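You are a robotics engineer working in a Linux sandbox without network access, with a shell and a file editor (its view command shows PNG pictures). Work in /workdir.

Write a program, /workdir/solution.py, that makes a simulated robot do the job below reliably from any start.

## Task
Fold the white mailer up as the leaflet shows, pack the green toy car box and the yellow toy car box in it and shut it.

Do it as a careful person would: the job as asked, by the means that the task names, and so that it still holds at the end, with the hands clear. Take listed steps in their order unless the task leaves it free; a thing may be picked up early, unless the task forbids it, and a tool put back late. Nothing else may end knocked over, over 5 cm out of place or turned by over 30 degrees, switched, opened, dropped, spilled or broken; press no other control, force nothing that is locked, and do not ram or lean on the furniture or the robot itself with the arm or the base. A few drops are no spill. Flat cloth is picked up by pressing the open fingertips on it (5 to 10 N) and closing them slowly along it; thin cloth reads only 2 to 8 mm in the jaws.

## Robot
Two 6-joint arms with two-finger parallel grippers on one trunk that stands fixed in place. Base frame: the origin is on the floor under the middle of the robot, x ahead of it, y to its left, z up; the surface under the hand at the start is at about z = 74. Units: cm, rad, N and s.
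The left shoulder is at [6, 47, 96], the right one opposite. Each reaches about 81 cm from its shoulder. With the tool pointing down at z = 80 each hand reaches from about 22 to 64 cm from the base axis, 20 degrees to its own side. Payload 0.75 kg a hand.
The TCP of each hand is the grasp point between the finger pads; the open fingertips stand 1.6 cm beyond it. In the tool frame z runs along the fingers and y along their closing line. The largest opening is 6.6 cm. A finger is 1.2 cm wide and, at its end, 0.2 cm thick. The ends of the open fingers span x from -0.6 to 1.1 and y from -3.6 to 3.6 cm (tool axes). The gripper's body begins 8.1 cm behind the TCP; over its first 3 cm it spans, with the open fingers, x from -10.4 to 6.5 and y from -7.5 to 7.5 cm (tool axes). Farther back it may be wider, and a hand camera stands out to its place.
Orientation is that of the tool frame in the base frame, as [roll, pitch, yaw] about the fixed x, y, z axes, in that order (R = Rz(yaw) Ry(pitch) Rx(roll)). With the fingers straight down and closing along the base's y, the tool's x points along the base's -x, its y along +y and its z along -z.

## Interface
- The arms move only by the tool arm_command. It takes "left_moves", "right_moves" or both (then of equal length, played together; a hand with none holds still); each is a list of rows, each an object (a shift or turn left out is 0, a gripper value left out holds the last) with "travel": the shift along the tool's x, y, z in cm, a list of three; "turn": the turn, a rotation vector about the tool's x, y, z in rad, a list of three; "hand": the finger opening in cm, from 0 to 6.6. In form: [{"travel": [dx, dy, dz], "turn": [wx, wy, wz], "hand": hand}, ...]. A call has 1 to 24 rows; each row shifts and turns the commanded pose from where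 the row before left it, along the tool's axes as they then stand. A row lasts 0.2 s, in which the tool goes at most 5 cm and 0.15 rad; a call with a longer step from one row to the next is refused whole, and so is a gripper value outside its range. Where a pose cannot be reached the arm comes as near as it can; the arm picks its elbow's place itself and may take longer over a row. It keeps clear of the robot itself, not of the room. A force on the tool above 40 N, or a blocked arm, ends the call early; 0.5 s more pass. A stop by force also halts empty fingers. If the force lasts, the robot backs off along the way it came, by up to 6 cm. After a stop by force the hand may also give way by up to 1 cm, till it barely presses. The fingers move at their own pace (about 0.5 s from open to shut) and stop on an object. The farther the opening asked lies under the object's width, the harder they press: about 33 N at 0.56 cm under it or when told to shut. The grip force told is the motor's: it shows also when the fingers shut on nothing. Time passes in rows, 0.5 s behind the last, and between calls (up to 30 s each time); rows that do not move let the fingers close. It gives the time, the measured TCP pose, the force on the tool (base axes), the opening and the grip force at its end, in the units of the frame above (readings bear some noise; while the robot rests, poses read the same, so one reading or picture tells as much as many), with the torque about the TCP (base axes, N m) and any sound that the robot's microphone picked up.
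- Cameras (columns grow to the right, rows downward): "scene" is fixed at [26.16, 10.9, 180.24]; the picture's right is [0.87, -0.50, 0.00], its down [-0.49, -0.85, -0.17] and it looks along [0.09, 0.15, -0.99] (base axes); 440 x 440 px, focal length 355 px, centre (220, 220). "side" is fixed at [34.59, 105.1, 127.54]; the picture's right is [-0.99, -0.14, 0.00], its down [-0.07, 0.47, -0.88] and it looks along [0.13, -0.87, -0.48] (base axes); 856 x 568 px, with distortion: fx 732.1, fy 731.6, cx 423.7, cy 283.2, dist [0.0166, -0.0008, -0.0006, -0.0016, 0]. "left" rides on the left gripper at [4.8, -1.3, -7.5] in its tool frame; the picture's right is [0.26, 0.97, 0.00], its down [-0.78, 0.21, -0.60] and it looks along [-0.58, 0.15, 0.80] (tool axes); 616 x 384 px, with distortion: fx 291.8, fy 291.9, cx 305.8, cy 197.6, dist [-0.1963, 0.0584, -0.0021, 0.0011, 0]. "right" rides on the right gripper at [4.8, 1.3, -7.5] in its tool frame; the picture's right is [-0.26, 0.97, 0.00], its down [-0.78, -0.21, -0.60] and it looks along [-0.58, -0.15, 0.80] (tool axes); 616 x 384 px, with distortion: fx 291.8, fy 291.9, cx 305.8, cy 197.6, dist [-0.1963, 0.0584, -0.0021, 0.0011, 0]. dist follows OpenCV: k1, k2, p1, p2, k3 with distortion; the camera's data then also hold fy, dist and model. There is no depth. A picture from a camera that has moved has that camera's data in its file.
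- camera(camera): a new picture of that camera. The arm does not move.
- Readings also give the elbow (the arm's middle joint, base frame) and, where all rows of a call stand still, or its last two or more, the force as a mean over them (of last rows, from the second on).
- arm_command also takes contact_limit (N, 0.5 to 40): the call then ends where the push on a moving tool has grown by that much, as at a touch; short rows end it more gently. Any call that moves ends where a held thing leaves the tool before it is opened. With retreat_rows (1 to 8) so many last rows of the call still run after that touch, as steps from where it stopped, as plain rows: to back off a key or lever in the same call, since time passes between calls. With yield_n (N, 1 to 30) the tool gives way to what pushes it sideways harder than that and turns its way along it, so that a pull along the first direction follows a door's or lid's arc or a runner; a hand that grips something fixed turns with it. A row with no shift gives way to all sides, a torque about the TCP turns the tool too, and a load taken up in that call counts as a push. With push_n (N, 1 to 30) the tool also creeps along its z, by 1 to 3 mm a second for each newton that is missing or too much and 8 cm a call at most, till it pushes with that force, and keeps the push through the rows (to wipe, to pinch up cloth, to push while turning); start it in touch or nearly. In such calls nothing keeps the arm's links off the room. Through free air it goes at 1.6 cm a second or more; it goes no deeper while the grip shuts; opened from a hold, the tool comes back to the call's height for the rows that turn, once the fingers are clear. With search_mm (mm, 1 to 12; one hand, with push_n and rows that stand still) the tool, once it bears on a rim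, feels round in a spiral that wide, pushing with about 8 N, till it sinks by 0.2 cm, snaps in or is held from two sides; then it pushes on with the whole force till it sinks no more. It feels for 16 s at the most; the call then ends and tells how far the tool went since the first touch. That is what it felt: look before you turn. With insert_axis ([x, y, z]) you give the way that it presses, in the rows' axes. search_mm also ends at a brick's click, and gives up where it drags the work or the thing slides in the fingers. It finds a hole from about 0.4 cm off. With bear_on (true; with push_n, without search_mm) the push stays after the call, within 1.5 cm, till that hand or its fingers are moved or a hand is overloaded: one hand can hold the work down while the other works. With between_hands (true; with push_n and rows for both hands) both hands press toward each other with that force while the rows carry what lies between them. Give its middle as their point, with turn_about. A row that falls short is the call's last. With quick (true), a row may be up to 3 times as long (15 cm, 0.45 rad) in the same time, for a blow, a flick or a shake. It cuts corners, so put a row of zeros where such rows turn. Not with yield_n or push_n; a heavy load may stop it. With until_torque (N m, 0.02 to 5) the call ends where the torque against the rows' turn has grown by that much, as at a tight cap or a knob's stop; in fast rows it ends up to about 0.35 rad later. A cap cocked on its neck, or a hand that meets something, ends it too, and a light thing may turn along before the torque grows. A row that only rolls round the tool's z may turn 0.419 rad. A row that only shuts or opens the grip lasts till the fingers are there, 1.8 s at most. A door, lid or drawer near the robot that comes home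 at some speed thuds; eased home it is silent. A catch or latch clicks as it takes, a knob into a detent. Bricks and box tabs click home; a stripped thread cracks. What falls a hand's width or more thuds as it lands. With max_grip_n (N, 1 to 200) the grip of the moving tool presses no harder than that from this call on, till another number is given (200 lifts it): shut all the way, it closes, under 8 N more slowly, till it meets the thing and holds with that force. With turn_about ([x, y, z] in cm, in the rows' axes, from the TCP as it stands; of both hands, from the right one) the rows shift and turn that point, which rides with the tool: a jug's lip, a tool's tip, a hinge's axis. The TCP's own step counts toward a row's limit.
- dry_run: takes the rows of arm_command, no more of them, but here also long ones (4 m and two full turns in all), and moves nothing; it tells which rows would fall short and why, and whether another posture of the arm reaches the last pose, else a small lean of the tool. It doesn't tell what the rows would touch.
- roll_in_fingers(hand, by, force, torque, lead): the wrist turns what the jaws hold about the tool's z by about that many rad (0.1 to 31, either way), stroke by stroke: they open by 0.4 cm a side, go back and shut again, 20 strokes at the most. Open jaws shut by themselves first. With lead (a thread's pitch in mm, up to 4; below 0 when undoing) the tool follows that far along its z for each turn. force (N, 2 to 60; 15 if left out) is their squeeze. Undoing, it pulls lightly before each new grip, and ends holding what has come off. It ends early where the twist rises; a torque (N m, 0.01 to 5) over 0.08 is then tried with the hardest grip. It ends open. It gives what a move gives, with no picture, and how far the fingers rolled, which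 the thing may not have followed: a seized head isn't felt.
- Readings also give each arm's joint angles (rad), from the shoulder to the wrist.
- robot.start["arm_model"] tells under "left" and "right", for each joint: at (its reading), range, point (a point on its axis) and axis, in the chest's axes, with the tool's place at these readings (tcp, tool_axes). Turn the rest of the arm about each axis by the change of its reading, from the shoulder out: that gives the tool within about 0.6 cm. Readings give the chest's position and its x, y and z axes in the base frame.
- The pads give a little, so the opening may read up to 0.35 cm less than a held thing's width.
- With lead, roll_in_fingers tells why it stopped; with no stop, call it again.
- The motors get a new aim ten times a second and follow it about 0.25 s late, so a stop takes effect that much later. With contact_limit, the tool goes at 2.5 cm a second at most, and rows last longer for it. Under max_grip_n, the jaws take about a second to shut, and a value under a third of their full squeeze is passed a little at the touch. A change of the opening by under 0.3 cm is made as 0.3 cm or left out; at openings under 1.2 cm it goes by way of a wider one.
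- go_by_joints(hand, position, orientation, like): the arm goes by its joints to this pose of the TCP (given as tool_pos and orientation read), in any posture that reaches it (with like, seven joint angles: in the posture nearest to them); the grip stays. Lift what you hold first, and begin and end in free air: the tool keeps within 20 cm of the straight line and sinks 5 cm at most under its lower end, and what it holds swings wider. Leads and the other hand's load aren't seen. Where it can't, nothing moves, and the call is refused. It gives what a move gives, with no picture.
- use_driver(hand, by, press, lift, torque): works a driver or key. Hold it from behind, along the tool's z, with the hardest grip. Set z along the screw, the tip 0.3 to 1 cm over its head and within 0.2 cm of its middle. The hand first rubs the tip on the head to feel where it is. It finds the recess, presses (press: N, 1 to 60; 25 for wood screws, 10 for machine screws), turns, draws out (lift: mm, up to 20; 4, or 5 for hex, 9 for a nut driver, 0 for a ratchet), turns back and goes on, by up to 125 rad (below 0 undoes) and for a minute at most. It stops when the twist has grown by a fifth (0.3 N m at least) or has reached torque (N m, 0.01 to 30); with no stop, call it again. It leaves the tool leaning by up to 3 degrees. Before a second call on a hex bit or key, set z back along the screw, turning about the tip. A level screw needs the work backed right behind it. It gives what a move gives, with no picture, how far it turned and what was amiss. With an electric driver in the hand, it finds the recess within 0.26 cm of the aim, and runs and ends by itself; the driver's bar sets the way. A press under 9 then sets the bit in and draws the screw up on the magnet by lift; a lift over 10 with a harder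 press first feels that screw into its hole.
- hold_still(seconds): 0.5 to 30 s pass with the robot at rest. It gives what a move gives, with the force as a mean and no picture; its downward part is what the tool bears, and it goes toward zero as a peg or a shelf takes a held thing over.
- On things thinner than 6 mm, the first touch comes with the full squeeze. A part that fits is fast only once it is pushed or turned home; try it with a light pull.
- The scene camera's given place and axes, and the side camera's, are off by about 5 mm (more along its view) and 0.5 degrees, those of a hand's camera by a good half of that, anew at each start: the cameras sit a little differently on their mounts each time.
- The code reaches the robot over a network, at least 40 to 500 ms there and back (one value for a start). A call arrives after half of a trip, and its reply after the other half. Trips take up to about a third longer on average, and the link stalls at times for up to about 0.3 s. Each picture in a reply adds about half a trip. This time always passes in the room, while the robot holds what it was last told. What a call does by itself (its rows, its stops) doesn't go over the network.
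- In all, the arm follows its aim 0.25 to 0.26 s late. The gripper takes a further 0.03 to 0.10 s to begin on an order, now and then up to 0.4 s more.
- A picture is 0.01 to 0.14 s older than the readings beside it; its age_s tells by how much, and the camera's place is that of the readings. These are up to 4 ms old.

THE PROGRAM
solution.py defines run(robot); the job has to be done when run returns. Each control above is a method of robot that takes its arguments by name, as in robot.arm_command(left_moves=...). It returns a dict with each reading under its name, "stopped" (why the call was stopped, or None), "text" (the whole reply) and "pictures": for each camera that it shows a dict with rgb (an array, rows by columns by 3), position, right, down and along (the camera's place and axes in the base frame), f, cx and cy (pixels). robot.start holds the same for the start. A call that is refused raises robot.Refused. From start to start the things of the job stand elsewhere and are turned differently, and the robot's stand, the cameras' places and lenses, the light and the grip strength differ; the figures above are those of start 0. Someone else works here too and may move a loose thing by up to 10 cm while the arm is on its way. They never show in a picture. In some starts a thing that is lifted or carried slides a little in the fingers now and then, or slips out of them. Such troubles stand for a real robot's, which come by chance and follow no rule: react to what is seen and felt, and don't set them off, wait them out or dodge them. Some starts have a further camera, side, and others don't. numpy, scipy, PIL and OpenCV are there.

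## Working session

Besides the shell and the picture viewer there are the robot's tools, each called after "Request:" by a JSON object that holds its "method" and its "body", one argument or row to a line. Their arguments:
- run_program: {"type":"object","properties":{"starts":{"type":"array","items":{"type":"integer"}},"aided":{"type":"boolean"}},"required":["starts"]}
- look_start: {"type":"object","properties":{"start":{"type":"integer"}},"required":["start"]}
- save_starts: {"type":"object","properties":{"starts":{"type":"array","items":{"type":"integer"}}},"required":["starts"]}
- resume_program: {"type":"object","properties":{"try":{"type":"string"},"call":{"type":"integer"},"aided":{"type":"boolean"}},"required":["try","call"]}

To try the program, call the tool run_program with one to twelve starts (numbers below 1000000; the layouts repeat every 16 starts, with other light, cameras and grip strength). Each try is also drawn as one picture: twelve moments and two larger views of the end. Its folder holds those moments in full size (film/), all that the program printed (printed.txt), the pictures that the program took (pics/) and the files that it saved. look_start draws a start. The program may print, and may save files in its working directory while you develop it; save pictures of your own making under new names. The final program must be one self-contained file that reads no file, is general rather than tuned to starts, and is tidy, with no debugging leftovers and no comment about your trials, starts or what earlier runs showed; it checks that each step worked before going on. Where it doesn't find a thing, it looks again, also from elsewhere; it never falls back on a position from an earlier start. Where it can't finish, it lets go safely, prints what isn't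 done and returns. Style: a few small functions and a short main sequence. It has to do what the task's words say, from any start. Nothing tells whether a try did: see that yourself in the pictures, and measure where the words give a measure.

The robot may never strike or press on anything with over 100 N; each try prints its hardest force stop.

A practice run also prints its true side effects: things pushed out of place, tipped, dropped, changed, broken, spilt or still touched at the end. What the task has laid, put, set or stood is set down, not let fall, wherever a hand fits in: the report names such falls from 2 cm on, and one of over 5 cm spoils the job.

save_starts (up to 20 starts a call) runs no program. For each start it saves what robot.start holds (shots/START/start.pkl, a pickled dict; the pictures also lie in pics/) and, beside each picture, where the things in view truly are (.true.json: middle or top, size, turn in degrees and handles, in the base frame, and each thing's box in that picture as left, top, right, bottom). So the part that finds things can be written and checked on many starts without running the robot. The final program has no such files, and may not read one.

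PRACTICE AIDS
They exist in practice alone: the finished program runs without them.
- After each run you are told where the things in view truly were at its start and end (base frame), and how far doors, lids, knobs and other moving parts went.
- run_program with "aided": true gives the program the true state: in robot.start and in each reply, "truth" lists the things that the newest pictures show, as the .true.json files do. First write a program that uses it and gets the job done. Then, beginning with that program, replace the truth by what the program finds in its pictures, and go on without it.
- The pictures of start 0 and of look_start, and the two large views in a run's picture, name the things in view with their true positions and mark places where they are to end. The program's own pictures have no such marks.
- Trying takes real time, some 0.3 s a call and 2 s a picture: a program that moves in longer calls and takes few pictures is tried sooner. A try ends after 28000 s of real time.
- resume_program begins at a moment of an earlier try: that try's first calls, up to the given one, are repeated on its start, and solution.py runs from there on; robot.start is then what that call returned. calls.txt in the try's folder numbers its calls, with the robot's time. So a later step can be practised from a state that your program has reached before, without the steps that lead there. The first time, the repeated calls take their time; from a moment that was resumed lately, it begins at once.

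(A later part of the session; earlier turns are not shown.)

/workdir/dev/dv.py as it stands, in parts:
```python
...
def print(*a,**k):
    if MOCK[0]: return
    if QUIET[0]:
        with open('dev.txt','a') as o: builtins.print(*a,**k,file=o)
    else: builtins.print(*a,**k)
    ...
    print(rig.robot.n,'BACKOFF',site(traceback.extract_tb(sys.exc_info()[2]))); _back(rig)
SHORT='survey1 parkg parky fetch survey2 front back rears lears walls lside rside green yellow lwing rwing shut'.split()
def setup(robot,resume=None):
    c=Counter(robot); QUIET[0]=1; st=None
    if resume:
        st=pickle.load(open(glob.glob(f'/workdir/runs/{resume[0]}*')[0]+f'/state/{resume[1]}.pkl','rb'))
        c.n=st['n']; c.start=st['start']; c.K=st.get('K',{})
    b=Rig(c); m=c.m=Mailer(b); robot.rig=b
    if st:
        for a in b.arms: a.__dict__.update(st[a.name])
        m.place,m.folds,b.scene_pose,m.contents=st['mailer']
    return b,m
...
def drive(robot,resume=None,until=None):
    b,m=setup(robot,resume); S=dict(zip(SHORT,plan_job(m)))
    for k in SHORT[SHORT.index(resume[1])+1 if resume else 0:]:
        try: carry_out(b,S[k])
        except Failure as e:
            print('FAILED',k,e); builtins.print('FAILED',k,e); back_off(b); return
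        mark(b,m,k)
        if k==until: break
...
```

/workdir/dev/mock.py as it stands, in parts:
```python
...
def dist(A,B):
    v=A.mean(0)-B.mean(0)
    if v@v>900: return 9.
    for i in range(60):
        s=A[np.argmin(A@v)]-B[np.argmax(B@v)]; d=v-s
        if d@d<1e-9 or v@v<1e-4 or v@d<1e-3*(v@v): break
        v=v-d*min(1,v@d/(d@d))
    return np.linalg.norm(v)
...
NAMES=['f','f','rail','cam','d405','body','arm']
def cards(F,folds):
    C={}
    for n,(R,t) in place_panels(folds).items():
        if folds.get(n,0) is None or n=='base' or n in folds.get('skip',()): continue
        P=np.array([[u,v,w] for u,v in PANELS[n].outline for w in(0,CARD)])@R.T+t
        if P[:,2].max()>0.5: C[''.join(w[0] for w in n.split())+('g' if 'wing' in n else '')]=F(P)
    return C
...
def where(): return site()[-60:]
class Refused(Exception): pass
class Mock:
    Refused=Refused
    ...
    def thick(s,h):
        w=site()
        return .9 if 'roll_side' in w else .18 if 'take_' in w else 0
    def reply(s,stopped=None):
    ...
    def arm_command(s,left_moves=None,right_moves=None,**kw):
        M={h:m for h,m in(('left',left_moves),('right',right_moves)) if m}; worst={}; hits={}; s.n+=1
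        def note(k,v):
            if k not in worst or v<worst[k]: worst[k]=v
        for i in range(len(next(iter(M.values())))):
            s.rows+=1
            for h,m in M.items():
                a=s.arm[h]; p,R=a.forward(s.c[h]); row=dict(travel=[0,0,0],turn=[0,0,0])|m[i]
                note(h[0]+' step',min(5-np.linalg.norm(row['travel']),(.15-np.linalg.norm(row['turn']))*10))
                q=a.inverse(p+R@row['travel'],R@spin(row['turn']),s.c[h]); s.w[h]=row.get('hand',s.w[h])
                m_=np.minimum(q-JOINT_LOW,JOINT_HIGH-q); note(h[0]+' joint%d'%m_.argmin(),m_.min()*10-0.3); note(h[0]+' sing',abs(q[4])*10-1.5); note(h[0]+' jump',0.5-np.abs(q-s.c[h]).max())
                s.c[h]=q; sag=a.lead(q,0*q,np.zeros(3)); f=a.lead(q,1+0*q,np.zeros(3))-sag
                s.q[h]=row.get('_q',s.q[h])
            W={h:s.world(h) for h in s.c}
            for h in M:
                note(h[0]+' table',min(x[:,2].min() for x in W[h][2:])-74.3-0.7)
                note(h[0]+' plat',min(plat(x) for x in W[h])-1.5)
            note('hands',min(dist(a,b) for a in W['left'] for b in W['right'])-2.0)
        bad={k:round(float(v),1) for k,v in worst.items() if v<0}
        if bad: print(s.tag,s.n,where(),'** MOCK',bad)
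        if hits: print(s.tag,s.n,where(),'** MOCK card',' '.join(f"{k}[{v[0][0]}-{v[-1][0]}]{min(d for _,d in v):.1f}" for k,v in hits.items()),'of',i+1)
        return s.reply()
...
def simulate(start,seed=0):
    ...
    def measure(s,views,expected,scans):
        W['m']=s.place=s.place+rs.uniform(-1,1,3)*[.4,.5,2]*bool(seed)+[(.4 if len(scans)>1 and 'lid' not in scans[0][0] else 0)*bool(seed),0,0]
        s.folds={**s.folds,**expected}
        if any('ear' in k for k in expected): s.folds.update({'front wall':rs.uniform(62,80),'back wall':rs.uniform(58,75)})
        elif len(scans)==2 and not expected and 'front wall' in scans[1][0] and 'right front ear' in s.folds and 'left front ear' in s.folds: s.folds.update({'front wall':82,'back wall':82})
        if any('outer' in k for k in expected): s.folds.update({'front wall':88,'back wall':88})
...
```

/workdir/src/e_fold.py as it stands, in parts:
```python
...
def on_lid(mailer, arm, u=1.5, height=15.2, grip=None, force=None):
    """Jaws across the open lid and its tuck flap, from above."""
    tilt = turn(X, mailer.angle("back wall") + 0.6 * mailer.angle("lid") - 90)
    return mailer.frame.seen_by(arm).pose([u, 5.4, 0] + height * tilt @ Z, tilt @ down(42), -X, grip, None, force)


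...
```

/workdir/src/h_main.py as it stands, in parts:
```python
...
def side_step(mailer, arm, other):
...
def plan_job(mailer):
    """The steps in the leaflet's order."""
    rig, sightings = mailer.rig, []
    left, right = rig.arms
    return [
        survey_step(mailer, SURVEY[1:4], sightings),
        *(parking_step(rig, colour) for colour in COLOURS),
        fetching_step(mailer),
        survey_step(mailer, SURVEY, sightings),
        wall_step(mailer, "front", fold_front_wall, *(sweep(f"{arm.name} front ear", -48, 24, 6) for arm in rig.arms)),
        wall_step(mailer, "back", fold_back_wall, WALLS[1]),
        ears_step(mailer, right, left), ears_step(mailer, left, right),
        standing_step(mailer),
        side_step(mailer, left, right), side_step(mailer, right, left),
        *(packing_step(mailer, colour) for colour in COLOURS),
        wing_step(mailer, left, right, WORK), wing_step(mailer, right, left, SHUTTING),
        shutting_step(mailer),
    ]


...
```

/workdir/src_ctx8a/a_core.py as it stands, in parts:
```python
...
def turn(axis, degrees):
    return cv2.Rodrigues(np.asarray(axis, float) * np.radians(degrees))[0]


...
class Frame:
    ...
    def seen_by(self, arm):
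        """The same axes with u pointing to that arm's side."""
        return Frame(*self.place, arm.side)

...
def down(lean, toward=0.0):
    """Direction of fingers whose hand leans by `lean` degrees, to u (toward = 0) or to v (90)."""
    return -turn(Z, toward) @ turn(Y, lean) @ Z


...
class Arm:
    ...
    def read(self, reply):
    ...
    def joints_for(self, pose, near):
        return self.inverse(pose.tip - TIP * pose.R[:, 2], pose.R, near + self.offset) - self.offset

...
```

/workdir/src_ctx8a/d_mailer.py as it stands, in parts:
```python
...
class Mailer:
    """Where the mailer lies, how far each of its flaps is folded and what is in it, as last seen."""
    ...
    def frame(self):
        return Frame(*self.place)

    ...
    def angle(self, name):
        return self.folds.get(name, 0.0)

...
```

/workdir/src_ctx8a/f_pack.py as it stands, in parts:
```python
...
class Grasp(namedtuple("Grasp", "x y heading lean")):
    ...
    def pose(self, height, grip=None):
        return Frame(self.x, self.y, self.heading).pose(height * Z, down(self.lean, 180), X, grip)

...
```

```bash
cd /workdir; python3 - <<'E'
s=open('dev/mock.py').read()
s=s.replace("return .9 if 'roll_side' in w else .18 if 'take_' in w else 0","return .9 if 'close_side' in w else .18 if 'take_' in w else 0")
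s=s.replace("s.folds.update({'front wall':82,'back wall':82})","s.folds.update({'front wall':84})")
open('dev/mock.py','w').write(s)
E
cat dev/reach.py; time python3 dev/mock.py '[14]' 2>&1 | tail -40
```

```text
"""Monte-Carlo of joint margins per call site: reach.py seeds"""
import sys; sys.path.insert(0,'/workdir/dev')
import mock
from mock import *
R={}
def cmd(s,left_moves=None,right_moves=None,**kw):
    s.n+=1; w=None
    for h,m in(('left',left_moves),('right',right_moves)):
        for row in m or []:
            q=row.get('_q',s.q[h]); d=np.abs(q-s.q[h]).max(); s.q[h]=q; s.w[h]=row.get('hand',s.w[h]); mg=np.minimum(q-JOINT_LOW,JOINT_HIGH-q); mg[2]=min(mg[2],q[2]-.4)
            for k,v in(('q%d'%mg.argmin(),mg.min()-.12),('jump',.35-d)):
                if v<0:
                    w=w or '>'.join(f'{f.name}:{f.lineno}' for f in traceback.extract_stack() if re.search(r'src/[d-g]_',f.filename))
                    R.setdefault((w,h[0],k),{}).setdefault(s.key,[]).append(v)
    return s.reply()
Mock.arm_command=cmd
for seed in eval(sys.argv[1]):
    Mock.key=seed; simulate(seed%16,seed)
for k,v in R.items(): print(*k,len(v),round(min(min(x) for x in v.values()),2))
[14] 72 fold_front_wall:92>against:40 ** MOCK {'hands': -0.7}
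[14] 73 fold_front_wall:93 ** MOCK {'hands': -0.5}
[14] 74 fold_front_wall:93 ** MOCK {'hands': -0.5}
[14] 75 fold_front_wall:94>against:40 ** MOCK {'hands': -0.7}
[14] 197 stand_front_wall:177 ** MOCK {'l sing': -1.4}
[14] 201 stand_front_wall:178>against:40 ** MOCK {'l plat': -0.1}
[14] 207 inspect:59 ** MOCK {'l sing': -0.6}
[14] 208 inspect:59 ** MOCK {'l sing': -1.4}
[14] 238 FAIL the right arm cannot reach [51. -1. 90.] take_lid:192
mock done 238 calls 2418 rows
real	0m13.270s
user	0m12.149s
sys	0m0.261s
```

```bash
cd /workdir; grep -n -A22 "^def on_lid" src_ctx8a/*.py | head -50; python3 - <<'E'
import sys; sys.path.insert(0,'/workdir/dev')
from dv import *
import builtins
st=pickle.load(open('shots/14/start.pkl','rb'))
class R: start=st
b=Rig(R); m=Mailer(b)
for x in (38.5,40.3):
  for bw in (55,62,70,78):
    for lim in (30,18,12,6):
      m.place=np.array([x,5,-90.]); out=[]
      for arm in b.arms:
        ok=[]
        for u,h in ((13,19),(6,18),(1.5,15.2)):
            tilt=turn(X,bw-90); t2=turn(X,max(bw-90,-lim))
            p=m.frame.seen_by(arm).pose([u,5.4,0]+h*tilt@Z,t2@down(42),-X)
            q=arm.joints_for(p,POSTURE); mg=np.minimum(q-JOINT_LOW,JOINT_HIGH-q); mg[2]=min(mg[2],q[2]-.4); ok.append(f'{mg.argmin()}:{mg.min():.2f}')
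        out.append(' '.join(ok))
      builtins.print(x,bw,lim,out)
E
```

```text
src_ctx8a/g_lid.py:8:def on_lid(mailer, arm, u=1.5, height=15.2, grip=None, force=None):
src_ctx8a/g_lid.py-9-    """Jaws across the open lid and its tuck flap, from above."""
src_ctx8a/g_lid.py-10-    tilt = mailer.angle("back wall") + 0.6 * mailer.angle("lid") - 90
src_ctx8a/g_lid.py-11-    point = np.array([u, 5.4, 0]) + turn(X, tilt) @ Z * height
src_ctx8a/g_lid.py-12-    return mailer.frame.seen_by(arm).pose(point, down(42), -X, grip, None, force)
src_ctx8a/g_lid.py-13-
src_ctx8a/g_lid.py-14-
src_ctx8a/g_lid.py-15-def take_lid(mailer, arm):
src_ctx8a/g_lid.py-16-    at = partial(on_lid, mailer, arm)
src_ctx8a/g_lid.py-17-    mailer.rig.travel({arm: at(13, 19, OPEN)}, clear=16, before_descent=mailer.confirm)
src_ctx8a/g_lid.py-18-    mailer.rig.move({arm: [at(6, 18), at(grip=5), at(grip=1.5)]}, speed=6)
src_ctx8a/g_lid.py-19-    mailer.rig.grip(arm, 0)
src_ctx8a/g_lid.py-20-    if not 0.08 < arm.width < 1.0:
src_ctx8a/g_lid.py-21-        raise Failure("the lid is not between the jaws")
src_ctx8a/g_lid.py-22-
src_ctx8a/g_lid.py-23-
src_ctx8a/g_lid.py-24-def leave_lid(mailer, arm, place):
src_ctx8a/g_lid.py-25-    """Slide the mailer to a place by its lid and let go."""
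src_ctx8a/g_lid.py-26-    at, mailer.place = partial(on_lid, mailer, arm), place
src_ctx8a/g_lid.py-27-    mailer.rig.move({arm: at()}, speed=4)
src_ctx8a/g_lid.py-28-    mailer.rig.grip(arm, 3.5)
src_ctx8a/g_lid.py-29-    mailer.rig.move({arm: [at(6, 18), at(16, 19)]})
src_ctx8a/g_lid.py-30-
38.5 55 30 ['1:0.19 2:-0.20 2:-0.20', '2:-0.20 2:-0.20 2:-0.20']
38.5 55 18 ['1:0.37 1:0.28 1:0.23', '2:0.13 2:-0.20 2:-0.20']
38.5 55 12 ['1:0.45 1:0.36 1:0.31', '1:0.28 2:-0.20 2:-0.20']
38.5 55 6 ['1:0.51 1:0.43 1:0.38', '1:0.36 2:0.14 2:-0.20']
38.5 62 30 ['1:0.35 1:0.24 1:0.17', '2:-0.01 2:-0.20 2:-0.20']
38.5 62 18 ['1:0.47 1:0.38 1:0.32', '1:0.30 2:-0.20 2:-0.20']
38.5 62 12 ['1:0.54 1:0.45 1:0.39', '1:0.38 2:0.15 2:-0.20']
38.5 62 6 ['1:0.60 1:0.51 1:0.45', '1:0.45 1:0.29 1:0.16']
38.5 70 30 ['1:0.55 1:0.46 1:0.38', '1:0.40 2:0.16 2:-0.20']
38.5 70 18 ['1:0.57 1:0.48 1:0.41', '1:0.42 2:0.23 2:-0.14']
38.5 70 12 ['1:0.63 1:0.54 1:0.47', '1:0.49 1:0.33 1:0.18']
38.5 70 6 ['1:0.69 1:0.60 1:0.52', '1:0.55 1:0.40 1:0.28']
38.5 78 30 ['1:0.72 1:0.63 1:0.54', '1:0.59 1:0.43 1:0.30']
38.5 78 18 ['1:0.72 1:0.63 1:0.54', '1:0.59 1:0.43 1:0.30']
38.5 78 12 ['1:0.72 1:0.63 1:0.54', '1:0.59 1:0.43 1:0.30']
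38.5 78 6 ['1:0.77 1:0.68 1:0.59', '1:0.64 1:0.49 1:0.36']
40.3 55 30 ['2:-0.20 2:-0.20 2:-0.20', '2:-0.20 2:-0.20 2:-0.20']
40.3 55 18 ['1:0.28 2:0.16 1:0.12', '2:-0.20 2:-0.20 2:-0.20']
40.3 55 12 ['1:0.37 1:0.27 1:0.23', '2:0.08 2:-0.20 2:-0.20']
40.3 55 6 ['1:0.45 1:0.36 1:0.31', '1:0.27 2:-0.20 2:-0.20']
40.3 62 30 ['1:0.25 2:0.01 2:-0.13', '2:-0.20 2:-0.20 2:-0.20']
40.3 62 18 ['1:0.40 1:0.29 1:0.23', '2:0.12 2:-0.20 2:-0.20']
40.3 62 12 ['1:0.47 1:0.38 1:0.32', '1:0.29 2:-0.20 2:-0.20']
40.3 62 6 ['1:0.53 1:0.45 1:0.39', '1:0.38 2:0.12 2:-0.20']
40.3 70 30 ['1:0.48 1:0.39 1:0.31', '1:0.31 2:-0.20 2:-0.20']
40.3 70 18 ['1:0.51 1:0.41 1:0.33', '1:0.34 2:-0.20 2:-0.20']
40.3 70 12 ['1:0.57 1:0.48 1:0.40', '1:0.42 2:0.19 2:-0.20']
40.3 70 6 ['1:0.63 1:0.54 1:0.47', '1:0.49 1:0.32 1:0.18']
40.3 78 30 ['1:0.66 1:0.57 1:0.48', '1:0.52 1:0.36 1:0.20']
40.3 78 18 ['1:0.66 1:0.57 1:0.48', '1:0.52 1:0.36 1:0.20']
40.3 78 12 ['1:0.66 1:0.57 1:0.48', '1:0.52 1:0.36 1:0.20']
40.3 78 6 ['1:0.72 1:0.63 1:0.54', '1:0.58 1:0.43 1:0.29']
```

```bash
cd /workdir; python3 - <<'E'
s=open('src/e_fold.py').read()
old=s[s.index('    tilt = turn(X, mailer.angle("back wall") + 0.6'):s.index('def take_lid')]
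new='''    tilt = mailer.angle("back wall") + 0.6 * mailer.angle("lid") - 90
    point = np.array([u, 5.4, 0]) + height * turn(X, tilt) @ Z
    return mailer.frame.seen_by(arm).pose(point, turn(X, 0.4 * tilt) @ down(42), -X, grip, None, force)


'''
s=s.replace(old,new); open('src/e_fold.py','w').write(s)
s=open('src/h_main.py').read()
s=s.replace("side_step(mailer, left, right), side_step(mailer, right, left),","side_step(mailer, right, left), side_step(mailer, left, right),")
open('src/h_main.py','w').write(s)
s=open('dev/dv.py').read()
s=s.replace("walls lside rside green","walls rside lside green"); open('dev/dv.py','w').write(s)
E
time python3 dev/mock.py '[14]' 2>&1 | tail -40; time python3 dev/reach.py 'range(1,25)' 2>&1 | tail -30
```

```text
[14] 72 fold_front_wall:92>against:40 ** MOCK {'hands': -0.7}
[14] 73 fold_front_wall:93 ** MOCK {'hands': -0.5}
[14] 74 fold_front_wall:93 ** MOCK {'hands': -0.5}
[14] 75 fold_front_wall:94>against:40 ** MOCK {'hands': -0.7}
[14] 197 stand_front_wall:177 ** MOCK {'l sing': -1.4}
[14] 201 stand_front_wall:178>against:40 ** MOCK {'l plat': -0.1}
[14] 207 inspect:59 ** MOCK {'l sing': -0.6}
[14] 208 inspect:59 ** MOCK {'l sing': -1.4}
mock done 448 calls 3997 rows
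[3] drawn
[3] drawn
close_side:257 l jump 17 -0.02
shut_lid:85>leave:39 l q1 5 -0.06
roll_side:246 r jump 4 -0.04
stand_clear:86 r q2 2 -0.02
fold_back_wall:147>against:40 r q5 9 -0.05
fold_back_wall:148 r q5 9 -0.05
fold_back_wall:149>against:40 r q5 9 -0.05
__init__:32 l q1 1 -0.02
__init__:33 l q1 1 -0.01
crease_tuck:53>against:40 l q1 1 -0.01
crease_tuck:54>against:40 l q1 1 -0.01
shut_lid:79>against:40 l q1 1 -0.01
shut_lid:80>against:40 l q1 1 -0.01
shut_lid:82>against:40 l q1 1 -0.01
close_side:257 r jump 2 -0.03
real	0m18.206s
user	0m18.052s
sys	0m0.089s

real	1m44.673s
user	1m41.722s
sys	0m0.499s
```

```bash
cd /workdir; cat > solution.py <<'E'
import sys; sys.path.insert(0,'/workdir/dev')
from dv import *
def run(robot): drive(robot,('044_start14','walls'))
E
ls runs | tail -12; cat dev/summ.py; cat dev/tr.py; cat dev/mont.py; nproc
```

```text
044_start0
044_start14
044_start3
044_start7
045_start7
046_start14
047_start14
048_start14
049_start14
050_start14
051_start14
052_start14
"""compact summary of runs: summ.py NNN [full]"""
import sys,glob,re
for d in sorted(glob.glob(f'/workdir/runs/{sys.argv[1]}*')):
    o=[]
    for l in open(d+'/dev.txt'):
        l=l.strip()
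        if l.startswith('MARK'): o.append('<%s %s>'%tuple(l.split()[1:])+('\n ' if len(sys.argv)>2 else ''))
        elif 'FLICK' in l: o.append('flick %s%s'%tuple(l.split()[2:4]))
        elif 'SEEN' in l: o.append(re.sub(r'\s+',' ',l.split('SEEN')[1]).strip().replace('[ ','[').replace('. ',' '))
        elif '>>' in l:
            n,_,s,t=l.split(' ',3); t=t.replace('the force on the tool passed its limit at','force').replace('out of reach, approached as far as the arm can','OOR')
            o.append('click'*0+'k%d'%t.count('click') if t.startswith("['heard: click") else f"\n  !{n} {s.split('>')[-2 if 'against' in s else -1]} {t[2:62]}\n ")
        else: o.append('\n  '+l[:150]+'\n ')
    print(d.split('/')[-1],re.sub(r'\n +\n','\n',' '.join(o)))
"""trace of tips: tr.py run from to"""
import sys; sys.path.insert(0,'/workdir/dev')
from dv import *
a=sys.argv; st=pickle.load(open(glob.glob(sorted(glob.glob(f"/workdir/runs/{a[1]}*"))[-1]+"/state/*.pkl")[0] if len(a)<5 else glob.glob(f"/workdir/runs/{a[4]}/state/*.pkl")[0],"rb"))
A={h:Arm(h,st['start']) for h in('left','right')}; f=lambda p,d=1:' '.join(f'{x:.{d}f}' for x in p)
for l in readlog(a[1]):
    if l['kind']!='arm_command' or not int(a[2])<=l['n']<=int(a[3]): continue
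    o=''; F=Frame(*l['place'])
    for h,m in A.items():
        m.read(l['r']); m.offset,m.aimed,_=l['arms'][h]
        if h+'_moves' in l['kw']:
            p=m.now; e=(p.tip-m.goal.tip)@F.axes
            o+=f" | {h[0]}{len(l['kw'][h+'_moves'])} {f(F.local(p.tip))} w{m.width:.2f} F {f(m.force@F.axes,0)}"+(f" err {f(e)}" if np.abs(e).max()>.35 else '')
    print(l['n'],l['site'].split('>')[-2 if 'against' in l['site'] else -1],o)
import sys,glob,cv2,numpy as np
# usage: mont.py run cam[,cam] cols [x0 y0 x1 y1 scale] [from:to]
run=sorted(glob.glob(f'/workdir/runs/{sys.argv[1]}*'))[-1] if sys.argv[1]!='last' else sorted(glob.glob('/workdir/runs/*'))[-1]
cams=sys.argv[2].split(','); cols=int(sys.argv[3]); a=sys.argv[4:]
sl=slice(None)
if a and ':' in a[-1]: sl=slice(*[int(x) if x else None for x in a.pop().split(':')])
fs=[f for f in sorted(glob.glob(run+'/pics/*.png'),key=lambda f:int(f.split('/')[-1].split('_')[0])) if f[:-4].split('_')[-1] in cams and '/000_' not in f][sl]
ims=[]
for f in fs:
    im=cv2.imread(f)
    if f[:-4].split('_')[-1] in('left','right'): im=im[::-1,::-1]
    if len(a)>=4: im=im[int(a[1]):int(a[3]),int(a[0]):int(a[2])]
    s=float(a[-1]) if len(a) in(1,5) else 1
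    im=cv2.resize(im,None,fx=s,fy=s,interpolation=cv2.INTER_CUBIC if s>1 else cv2.INTER_AREA)
    cv2.putText(im,f.split('/')[-1][:-4],(3,14),0,0.5,(0,255,255),1); ims.append(im)
H=max(i.shape[0] for i in ims);W=max(i.shape[1] for i in ims)
out=np.zeros((H*((len(ims)+cols-1)//cols),W*min(cols,len(ims)),3),np.uint8)
for k,i in enumerate(ims): out[k//cols*H:k//cols*H+i.shape[0],k%cols*W:k%cols*W+i.shape[1]]=i
cv2.imwrite('/workdir/view/a.png',out); print(run,len(ims),out.shape)
2
```

Request:
{"method": "resume_program", "body": {
  "try": "044_start14",
  "call": 335,
  "aided": true
}}

```text
start 14: the program ran to its end; ended at 1388 s after 334 calls; force stops 0; side effects: none; picture: runs/053_start14/film.png
truly, at the start (base frame, cm): white mailer middle [32.3, 14.4, 74.1], turned -96.0 degrees; green toy car box middle [49.6, 42.4, 74.9], turned -28.0 degrees; white mailer inside top [32.7, 14.4, 74.3], turned -96.0 degrees; yellow toy car box middle [38.9, -11.4, 74.9], turned 20.0 degrees; white mailer right inner wall middle [30.2, -4.1, 74.1], turned to 0.0 degrees (shut 90.0, open 0.0); white mailer right wall top middle [30.6, -0.8, 74.1], turned to 0.0 degrees (shut 90.0, open 0.0); white mailer right back ear middle [39.3, 2.7, 74.1], turned to 0.0 degrees (shut 90.0, open 0.0); white mailer right outer wall middle [31.0, 2.6, 74.1], turned to -0.0 degrees (shut 90.0, open 0.0); white mailer right lid wing middle [47.8, 2.7, 74.1], turned to 0.0 degrees (shut 90.0, open 0.0); white mailer right front ear middle [22.8, 4.6, 74.1], turned to -0.0 degrees (shut 90.0, open 0.0); white mailer back wall middle [40.7, 13.5, 74.1], turned to -0.0 degrees (shut 90.0, open 0.0); white mailer lid middle [48.9, 12.6, 74.1], turned to -0.0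 degrees (shut 90.0, open 0.0); white mailer front wall middle [23.9, 15.4, 74.1], turned to 0.0 degrees (shut 90.0, open 0.0); white mailer left inner wall middle [34.4, 32.9, 74.1], turned to 0.0 degrees (shut 90.0, open 0.0); white mailer left wall top middle [34.0, 29.6, 74.1], turned to 0.0 degrees (shut 90.0, open 0.0); white mailer left back ear middle [41.8, 24.3, 74.1], turned to 0.0 degrees (shut 90.0, open 0.0)
truly, at the end (base frame, cm): white mailer middle [37.9, 5.9, 74.1], turned -88.0 degrees; green toy car box middle [49.6, 42.4, 74.9], turned -28.0 degrees; white mailer inside top [38.3, 5.9, 74.3], turned -88.0 degrees; yellow toy car box middle [51.4, -24.9, 74.9], turned -10.0 degrees; white mailer left lid wing middle [43.2, 16.0, 85.5], turned to 0.8 degrees (shut 90.0, open 0.0); white mailer right lid wing middle [43.8, -3.9, 85.5], turned to 0.0 degrees (shut 90.0, open 0.0); white mailer left wall top middle [37.6, 18.8, 79.1], turned to 33.2 degrees (shut 90.0, open 0.0); white mailer left inner wall middle [37.7, 16.1, 80.7], turned to 72.9 degrees (shut 90.0, open 0.0); white mailer right wall top middle [38.2, -2.6, 80.3], turned to 86.6 degrees (shut 90.0, open 0.0); white mailer left outer wall middle [37.6, 16.8, 76.5], turned to 49.1 degrees (shut 90.0, open 0.0); white mailer tuck flap middle [43.7, 6.1, 93.4], turned to -0.4 degrees (shut 90.0, open 0.0); white mailer left back ear middle [40.8, 14.5, 77.1], turned to 90.9 degrees (shut 90.0, open 0.0); white mailer left front ear middle [34.6, 14.2, 77.1], turned to 93.0 degrees (shut 90.0, open 0.0); white mailer right outer wall middle [38.2, -2.9, 77.2], turned to 89.5 degrees (shut 90.0, open 0.0); white mailer right front ear middle [35.1, -2.7, 77.1], turned to 89.5 degrees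 (shut 90.0, open 0.0); white mailer right inner wall middle [38.2, -2.2, 77.3], turned to 92.7 degrees (shut 90.0, open 0.0)
truly, parts that move: white mailer right inner wall turns from 90 (shut) to 0 (open) degrees: 0 at the start, -0.1 to 100.7 on the way, 92.7 at the end; white mailer right wall top turns from 90 (shut) to 0 (open) degrees: 0 at the start, 0 to 98 on the way, 86.6 at the end; white mailer right back ear turns from 90 (shut) to 0 (open) degrees: 0 at the start, 0 to 97 on the way, 89.5 at the end; white mailer right outer wall turns from 90 (shut) to 0 (open) degrees: -0 at the start, -0 to 91 on the way, 89.5 at the end; white mailer right lid wing turns from 90 (shut) to 0 (open) degrees: 0 at the start, 0 to 0 on the way, 0 at the end; white mailer right front ear turns from 90 (shut) to 0 (open) degrees: -0 at the start, -0 to 102 on the way, 89.5 at the end; white mailer back wall turns from 90 (shut) to 0 (open) degrees: -0 at the start, -0 to 89 on the way, 89 at the end; white mailer lid turns from 90 (shut) to 0 (open) degrees: -0 at the start, -1.1 to 8 on the way, 0.1 at the end
FAILED lside no success in 4 attempts
```

```bash
cd /workdir; cut -c1-220 runs/053_start14/dev.txt
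```

```text
352 FLICK riw 6 6 [0.26 0.   0.15]
356 raise_side [17.53 -0.49 10.83] lean 18 w6.60 g0 F [-5.  6. -2.] [24.0, 10.3, 9.1, 86.3, 76.2] clicks 0
360 roll_side [ 7.15 -2.17  6.01] lean 39 w4.99 g2 F [ 1. -0.  5.] [90.9, 56.3, 22.8, 86.0, 76.2] clicks 0
375 >> close_side:259 ['stopped in row 1 (right hand): the held thing left the tool; the commanded pose is now the measured one']
377 >> close_side:259 ['stopped in row 1 (right hand): the held thing left the tool; the commanded pose is now the measured one']
379 >> close_side:259 ['stopped in row 1 (right hand): the held thing left the tool; the commanded pose is now the measured one']
380 >> close_side:259 ['heard: click, click']
383 close_side [ 8.46 -0.97  1.57] lean 2 w0.86 g14 F [-2.  2. 13.] [89.7, 81.0, 99.4, 87.7, 87.7] clicks 2
393 press_side [17.54 -3.19  9.86] lean 2 w0.00 g26 F [-5.  3. -2.] [89.5, 86.6, 92.7, 88.3, 88.0] clicks 2
403 SEEN [ 38.5   4.5 -90. ]  lbe91 lfe93 bw88 fw88 rbe90+6 riw93 rwt87 row90 rfe90+10
MARK rside 404
fold the left side wall up and lock it: the mailer has moved
407 BACKOFF hold_inside:50>__init__:35>confirm:54
416 SEEN [ 38.9   5.4 -85. ]  
432 SEEN [ 40.3   4.9 -86. ]  
447 SEEN [ 39.7   5.1 -85. ]  
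463 SEEN [ 39.7   5.1 -85. ]  
477 SEEN [ 40.4   5.  -85. ]  
fold the left side wall up and lock it: the mailer could not be brought back within reach
477 BACKOFF 
485 SEEN [ 40.4   5.  -85. ]  
500 SEEN [ 39.6   5.  -85. ]  
516 SEEN [ 39.7   4.9 -85. ]  
530 SEEN [ 39.7   4.9 -86. ]  
544 SEEN [ 39.7   5.1 -86. ]  
fold the left side wall up and lock it: the mailer could not be brought back within reach
544 BACKOFF 
552 SEEN [ 39.7   5.1 -86. ]  
567 SEEN [ 39.6   5.1 -86. ]  
584 SEEN [ 39.7   5.  -86. ]  
604 FLICK liw 16 0 [-0.02  0.    0.15]
608 raise_side [17.15 -0.53 10.88] lean 18 w6.58 g0 F [-4.  6. -1.] [0.0, 2.3, 17.3, 88.1, 88.6] clicks 2
612 roll_side [ 6.99 -2.07  6.24] lean 39 w5.02 g2 F [ 4. -1.  8.] [90.5, 28.8, 51.4, 88.1, 88.6] clicks 2
628 >> close_side:259 ['stopped in row 1 (left hand): the held thing left the tool; the commanded pose is now the measured one']
630 >> close_side:259 ['stopped in row 1 (left hand): the held thing left the tool; the commanded pose is now the measured one']
637 close_side [ 8.56 -1.23  1.11] lean 2 w0.91 g6 F [-7.  3. -1.] [90.4, 60.7, 118.9, 87.3, 88.8] clicks 2
655 press_side [17.41 -3.11  9.92] lean 2 w0.00 g26 F [-5.  3. -2.] [49.6, 33.2, 73.3, 88.3, 88.9] clicks 2
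665 SEEN [ 37.9   5.9 -88. ]  liw73-23 lwt33+17 low49-7
FAILED lside no success in 4 attempts
665 BACKOFF 
```

View /workdir/runs/053_start14/film.png

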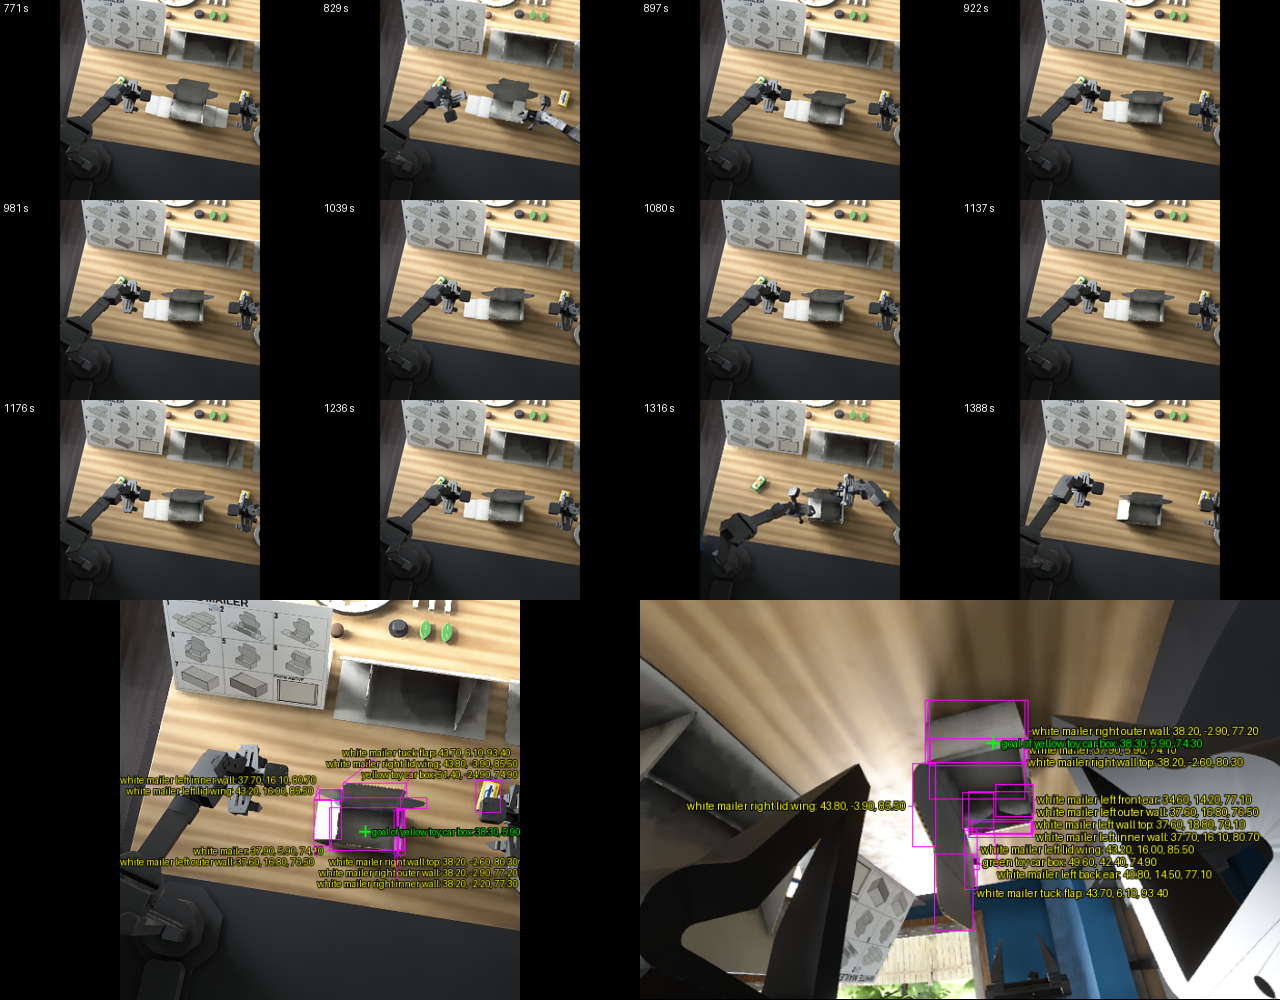

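```bash
cd /workdir; python3 - <<'E'
s=open('dev/mock.py').read()
s=s.replace("""            note('hands',""","""            if CARDS[0] and s.rig and s.m.angle('back wall')>40:
                C=cards(s.m.frame,s.m.folds)
                for h in M:
                    for nm,x in zip(NAMES,W[h]):
                        for cn,c in C.items():
                            if nm!='f' or CARDS[0]>1:
                                d=dist(x,c)
                                if d<0.9: hits.setdefault(f'{h[0]}.{nm}-{cn}',[]).append((i,d))
            note('hands',""")
s=s.replace("class Refused(Exception): pass","class Refused(Exception): pass\nCARDS=[int(os.environ.get('CARDS',0))]")
open('dev/mock.py','w').write(s)
s=open('dev/dv.py').read()
s=s.replace("robot.rig=b\n","robot.rig=b; robot.m=m\n")
open('dev/dv.py','w').write(s)
E
time CARDS=1 python3 dev/mock.py '[14]' 2>&1 | grep card | cut -c1-190
```

```text
[14] 151 fold_ear:168>against:40 ** MOCK card r.rail-rwg[5-5]0.9 of 19
[14] 165 hold_inside:50>__init__:36 ** MOCK card r.cam-rbe[4-4]0.8 of 5
[14] 170 fold_ear:168>against:40 ** MOCK card r.cam-rbe[0-18]0.8 of 19
[14] 173 fold_ear:170>against:40 ** MOCK card r.cam-rbe[0-10]0.8 of 11
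[14] 180 fold_ear:168>against:40 ** MOCK card r.cam-rbe[0-18]0.8 l.rail-lwg[3-4]0.7 of 19
[14] 183 fold_ear:170>against:40 ** MOCK card r.cam-rbe[0-10]0.8 of 11
[14] 184 leave:43 ** MOCK card r.cam-rbe[0-3]0.8 of 4
[14] 194 hold_inside:50>__init__:36 ** MOCK card r.cam-rbe[4-4]0.8 of 5
[14] 201 stand_front_wall:178>against:40 ** MOCK card r.cam-rbe[0-10]0.8 of 11
[14] 202 stand_front_wall:179>against:40 ** MOCK card r.cam-rbe[0-6]0.8 of 7
[14] 203 leave:43 ** MOCK card r.cam-rbe[0-3]0.8 of 4
[14] 213 hold_inside:50>__init__:36 ** MOCK card l.cam-lbe[4-4]0.8 of 5
[14] 220 raise_side:216>flick:65>against:40 ** MOCK card l.cam-lbe[0-4]0.8 of 5
[14] 221 raise_side:216>flick:68>against:40 ** MOCK card l.cam-lbe[0-1]0.8 of 2
[14] 222 raise_side:216>flick:69>against:40 ** MOCK card l.cam-lbe[0-3]0.8 of 4
[14] 224 raise_side:220>against:40 ** MOCK card l.cam-lbe[0-16]0.8 of 17
[14] 225 raise_side:221>against:40 ** MOCK card l.cam-lbe[0-5]0.8 of 6
[14] 227 roll_side:249>against:40 ** MOCK card l.cam-lbe[0-17]0.8 of 18
[14] 228 roll_side:250>against:40 ** MOCK card l.cam-lbe[0-2]0.8 of 3
[14] 229 leave:43 ** MOCK card l.cam-lbe[0-3]0.8 of 4
[14] 240 close_side:257 ** MOCK card r.d405-rwg[6-11]0.4 r.d405-l[9-11]0.5 r.d405-t[9-11]0.7 of 12
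[14] 241 close_side:259 ** MOCK card r.d405-l[0-0]0.6 r.d405-rwg[0-0]0.4 of 1
[14] 242 close_side:259 ** MOCK card r.d405-l[0-0]0.6 r.d405-rwg[0-0]0.4 of 1
[14] 243 close_side:259 ** MOCK card r.d405-l[0-0]0.6 r.d405-rwg[0-0]0.4 of 1
[14] 244 close_side:259 ** MOCK card r.d405-l[0-0]0.5 r.d405-t[0-0]0.8 r.d405-rwg[0-0]0.5 of 1
[14] 245 close_side:259 ** MOCK card r.d405-l[0-0]0.5 r.d405-t[0-0]0.8 r.d405-rwg[0-0]0.5 of 1
[14] 246 close_side:260 ** MOCK card r.d405-l[0-0]0.5 r.d405-t[0-0]0.8 r.d405-rwg[0-0]0.5 of 1
[14] 247 close_side:266 ** MOCK card r.d405-l[0-2]0.5 r.d405-t[0-2]0.8 r.d405-rwg[0-2]0.5 of 3
[14] 248 close_side:266 ** MOCK card r.d405-l[0-1]0.5 r.d405-rwg[0-1]0.5 of 2
[14] 249 close_side:266 ** MOCK card r.d405-l[0-1]0.5 r.d405-rwg[0-1]0.5 of 2
[14] 250 close_side:267 ** MOCK card r.d405-l[0-3]0.5 r.d405-rwg[0-3]0.5 r.d405-t[3-3]0.9 of 4
[14] 251 press_side:275 ** MOCK card r.d405-l[0-0]0.5 r.d405-t[0-0]0.9 r.d405-rwg[0-0]0.5 of 1
[14] 252 press_side:276 ** MOCK card r.d405-l[0-0]0.9 r.d405-rwg[0-0]0.9 of 5
[14] 268 hold_inside:50>__init__:35 ** MOCK card r.rail-t[15-21]0.0 of 24
[14] 271 hold_inside:50>__init__:36 ** MOCK card r.cam-rwt[2-4]0.6 r.cam-row[3-4]0.6 of 5
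[14] 278 raise_side:216>flick:65>against:40 ** MOCK card r.cam-row[0-4]0.6 r.cam-rwt[0-4]0.6 of 5
[14] 279 raise_side:216>flick:68>against:40 ** MOCK card r.cam-row[0-1]0.6 r.cam-rwt[0-1]0.6 of 2
[14] 280 raise_side:216>flick:69>against:40 ** MOCK card r.cam-row[0-3]0.6 r.cam-rwt[0-3]0.6 of 4
[14] 282 raise_side:220>against:40 ** MOCK card r.cam-row[0-16]0.6 r.cam-rwt[0-16]0.6 of 17
[14] 283 raise_side:221>against:40 ** MOCK card r.cam-row[0-5]0.6 r.cam-rwt[0-5]0.6 of 6
[14] 285 roll_side:249>against:40 ** MOCK card r.cam-row[0-17]0.6 r.cam-rwt[0-17]0.6 of 18
[14] 286 roll_side:250>against:40 ** MOCK card r.cam-row[0-2]0.6 r.cam-rwt[0-2]0.6 of 3
[14] 287 leave:43 ** MOCK card r.cam-row[0-3]0.6 r.cam-rwt[0-3]0.6 of 4
[14] 298 close_side:257 ** MOCK card l.d405-lwg[6-11]0.4 l.d405-l[9-11]0.5 l.d405-t[9-11]0.7 of 12
[14] 299 close_side:259 ** MOCK card l.d405-l[0-0]0.6 l.d405-lwg[0-0]0.4 of 1
[14] 300 close_side:259 ** MOCK card l.d405-l[0-0]0.6 l.d405-lwg[0-0]0.4 of 1
[14] 301 close_side:259 ** MOCK card l.d405-l[0-0]0.6 l.d405-lwg[0-0]0.4 of 1
[14] 302 close_side:259 ** MOCK card l.d405-l[0-0]0.5 l.d405-t[0-0]0.8 l.d405-lwg[0-0]0.5 of 1
[14] 303 close_side:259 ** MOCK card l.d405-l[0-0]0.5 l.d405-t[0-0]0.8 l.d405-lwg[0-0]0.5 of 1
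[14] 304 close_side:260 ** MOCK card l.d405-l[0-0]0.5 l.d405-t[0-0]0.8 l.d405-lwg[0-0]0.5 of 1
[14] 305 close_side:266 ** MOCK card l.d405-l[0-2]0.5 l.d405-t[0-2]0.8 l.d405-lwg[0-2]0.5 of 3
[14] 306 close_side:266 ** MOCK card l.d405-l[0-1]0.5 l.d405-lwg[0-1]0.5 of 2
[14] 307 close_side:266 ** MOCK card l.d405-l[0-1]0.5 l.d405-lwg[0-1]0.5 of 2
[14] 308 close_side:267 ** MOCK card l.d405-l[0-3]0.5 l.d405-lwg[0-3]0.5 l.d405-t[3-3]0.9 of 4
[14] 309 press_side:275 ** MOCK card l.d405-l[0-0]0.5 l.d405-t[0-0]0.9 l.d405-lwg[0-0]0.5 of 1
[14] 310 press_side:276 ** MOCK card l.d405-l[0-0]0.9 l.d405-lwg[0-0]0.9 of 5
[14] 418 __init__:33 ** MOCK card l.rail-lwg[0-0]0.9 l.cam-l[0-0]0.7 of 1
[14] 427 crease_tuck:53>against:40 ** MOCK card l.rail-lwg[0-21]0.9 l.cam-l[0-21]0.7 of 22
[14] 428 crease_tuck:54>against:40 ** MOCK card l.rail-lwg[0-9]0.9 l.cam-l[0-9]0.7 of 10
[14] 437 shut_lid:79>against:40 ** MOCK card l.rail-lwg[0-15]0.9 l.cam-l[0-15]0.7 r.rail-t[4-11]0.0 of 16
[14] 438 shut_lid:80>against:40 ** MOCK card l.rail-lwg[0-3]0.9 l.cam-l[0-3]0.7 of 4
[14] 439 shut_lid:82>against:40 ** MOCK card l.rail-lwg[0-8]0.9 l.cam-l[0-8]0.7 r.rail-l[7-8]0.3 r.rail-t[7-8]0.2 of 9
[14] 440 shut_lid:83 ** MOCK card r.rail-l[0-1]0.3 r.rail-t[0-1]0.2 of 2
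[14] 441 shut_lid:84 ** MOCK card r.rail-l[0-5]0.3 r.rail-t[0-6]0.2 of 7
[14] 443 shut_lid:86 ** MOCK card r.rail-t[0-1]0.0 of 6
real	0m33.040s
user	0m33.016s
sys	0m0.111s
```

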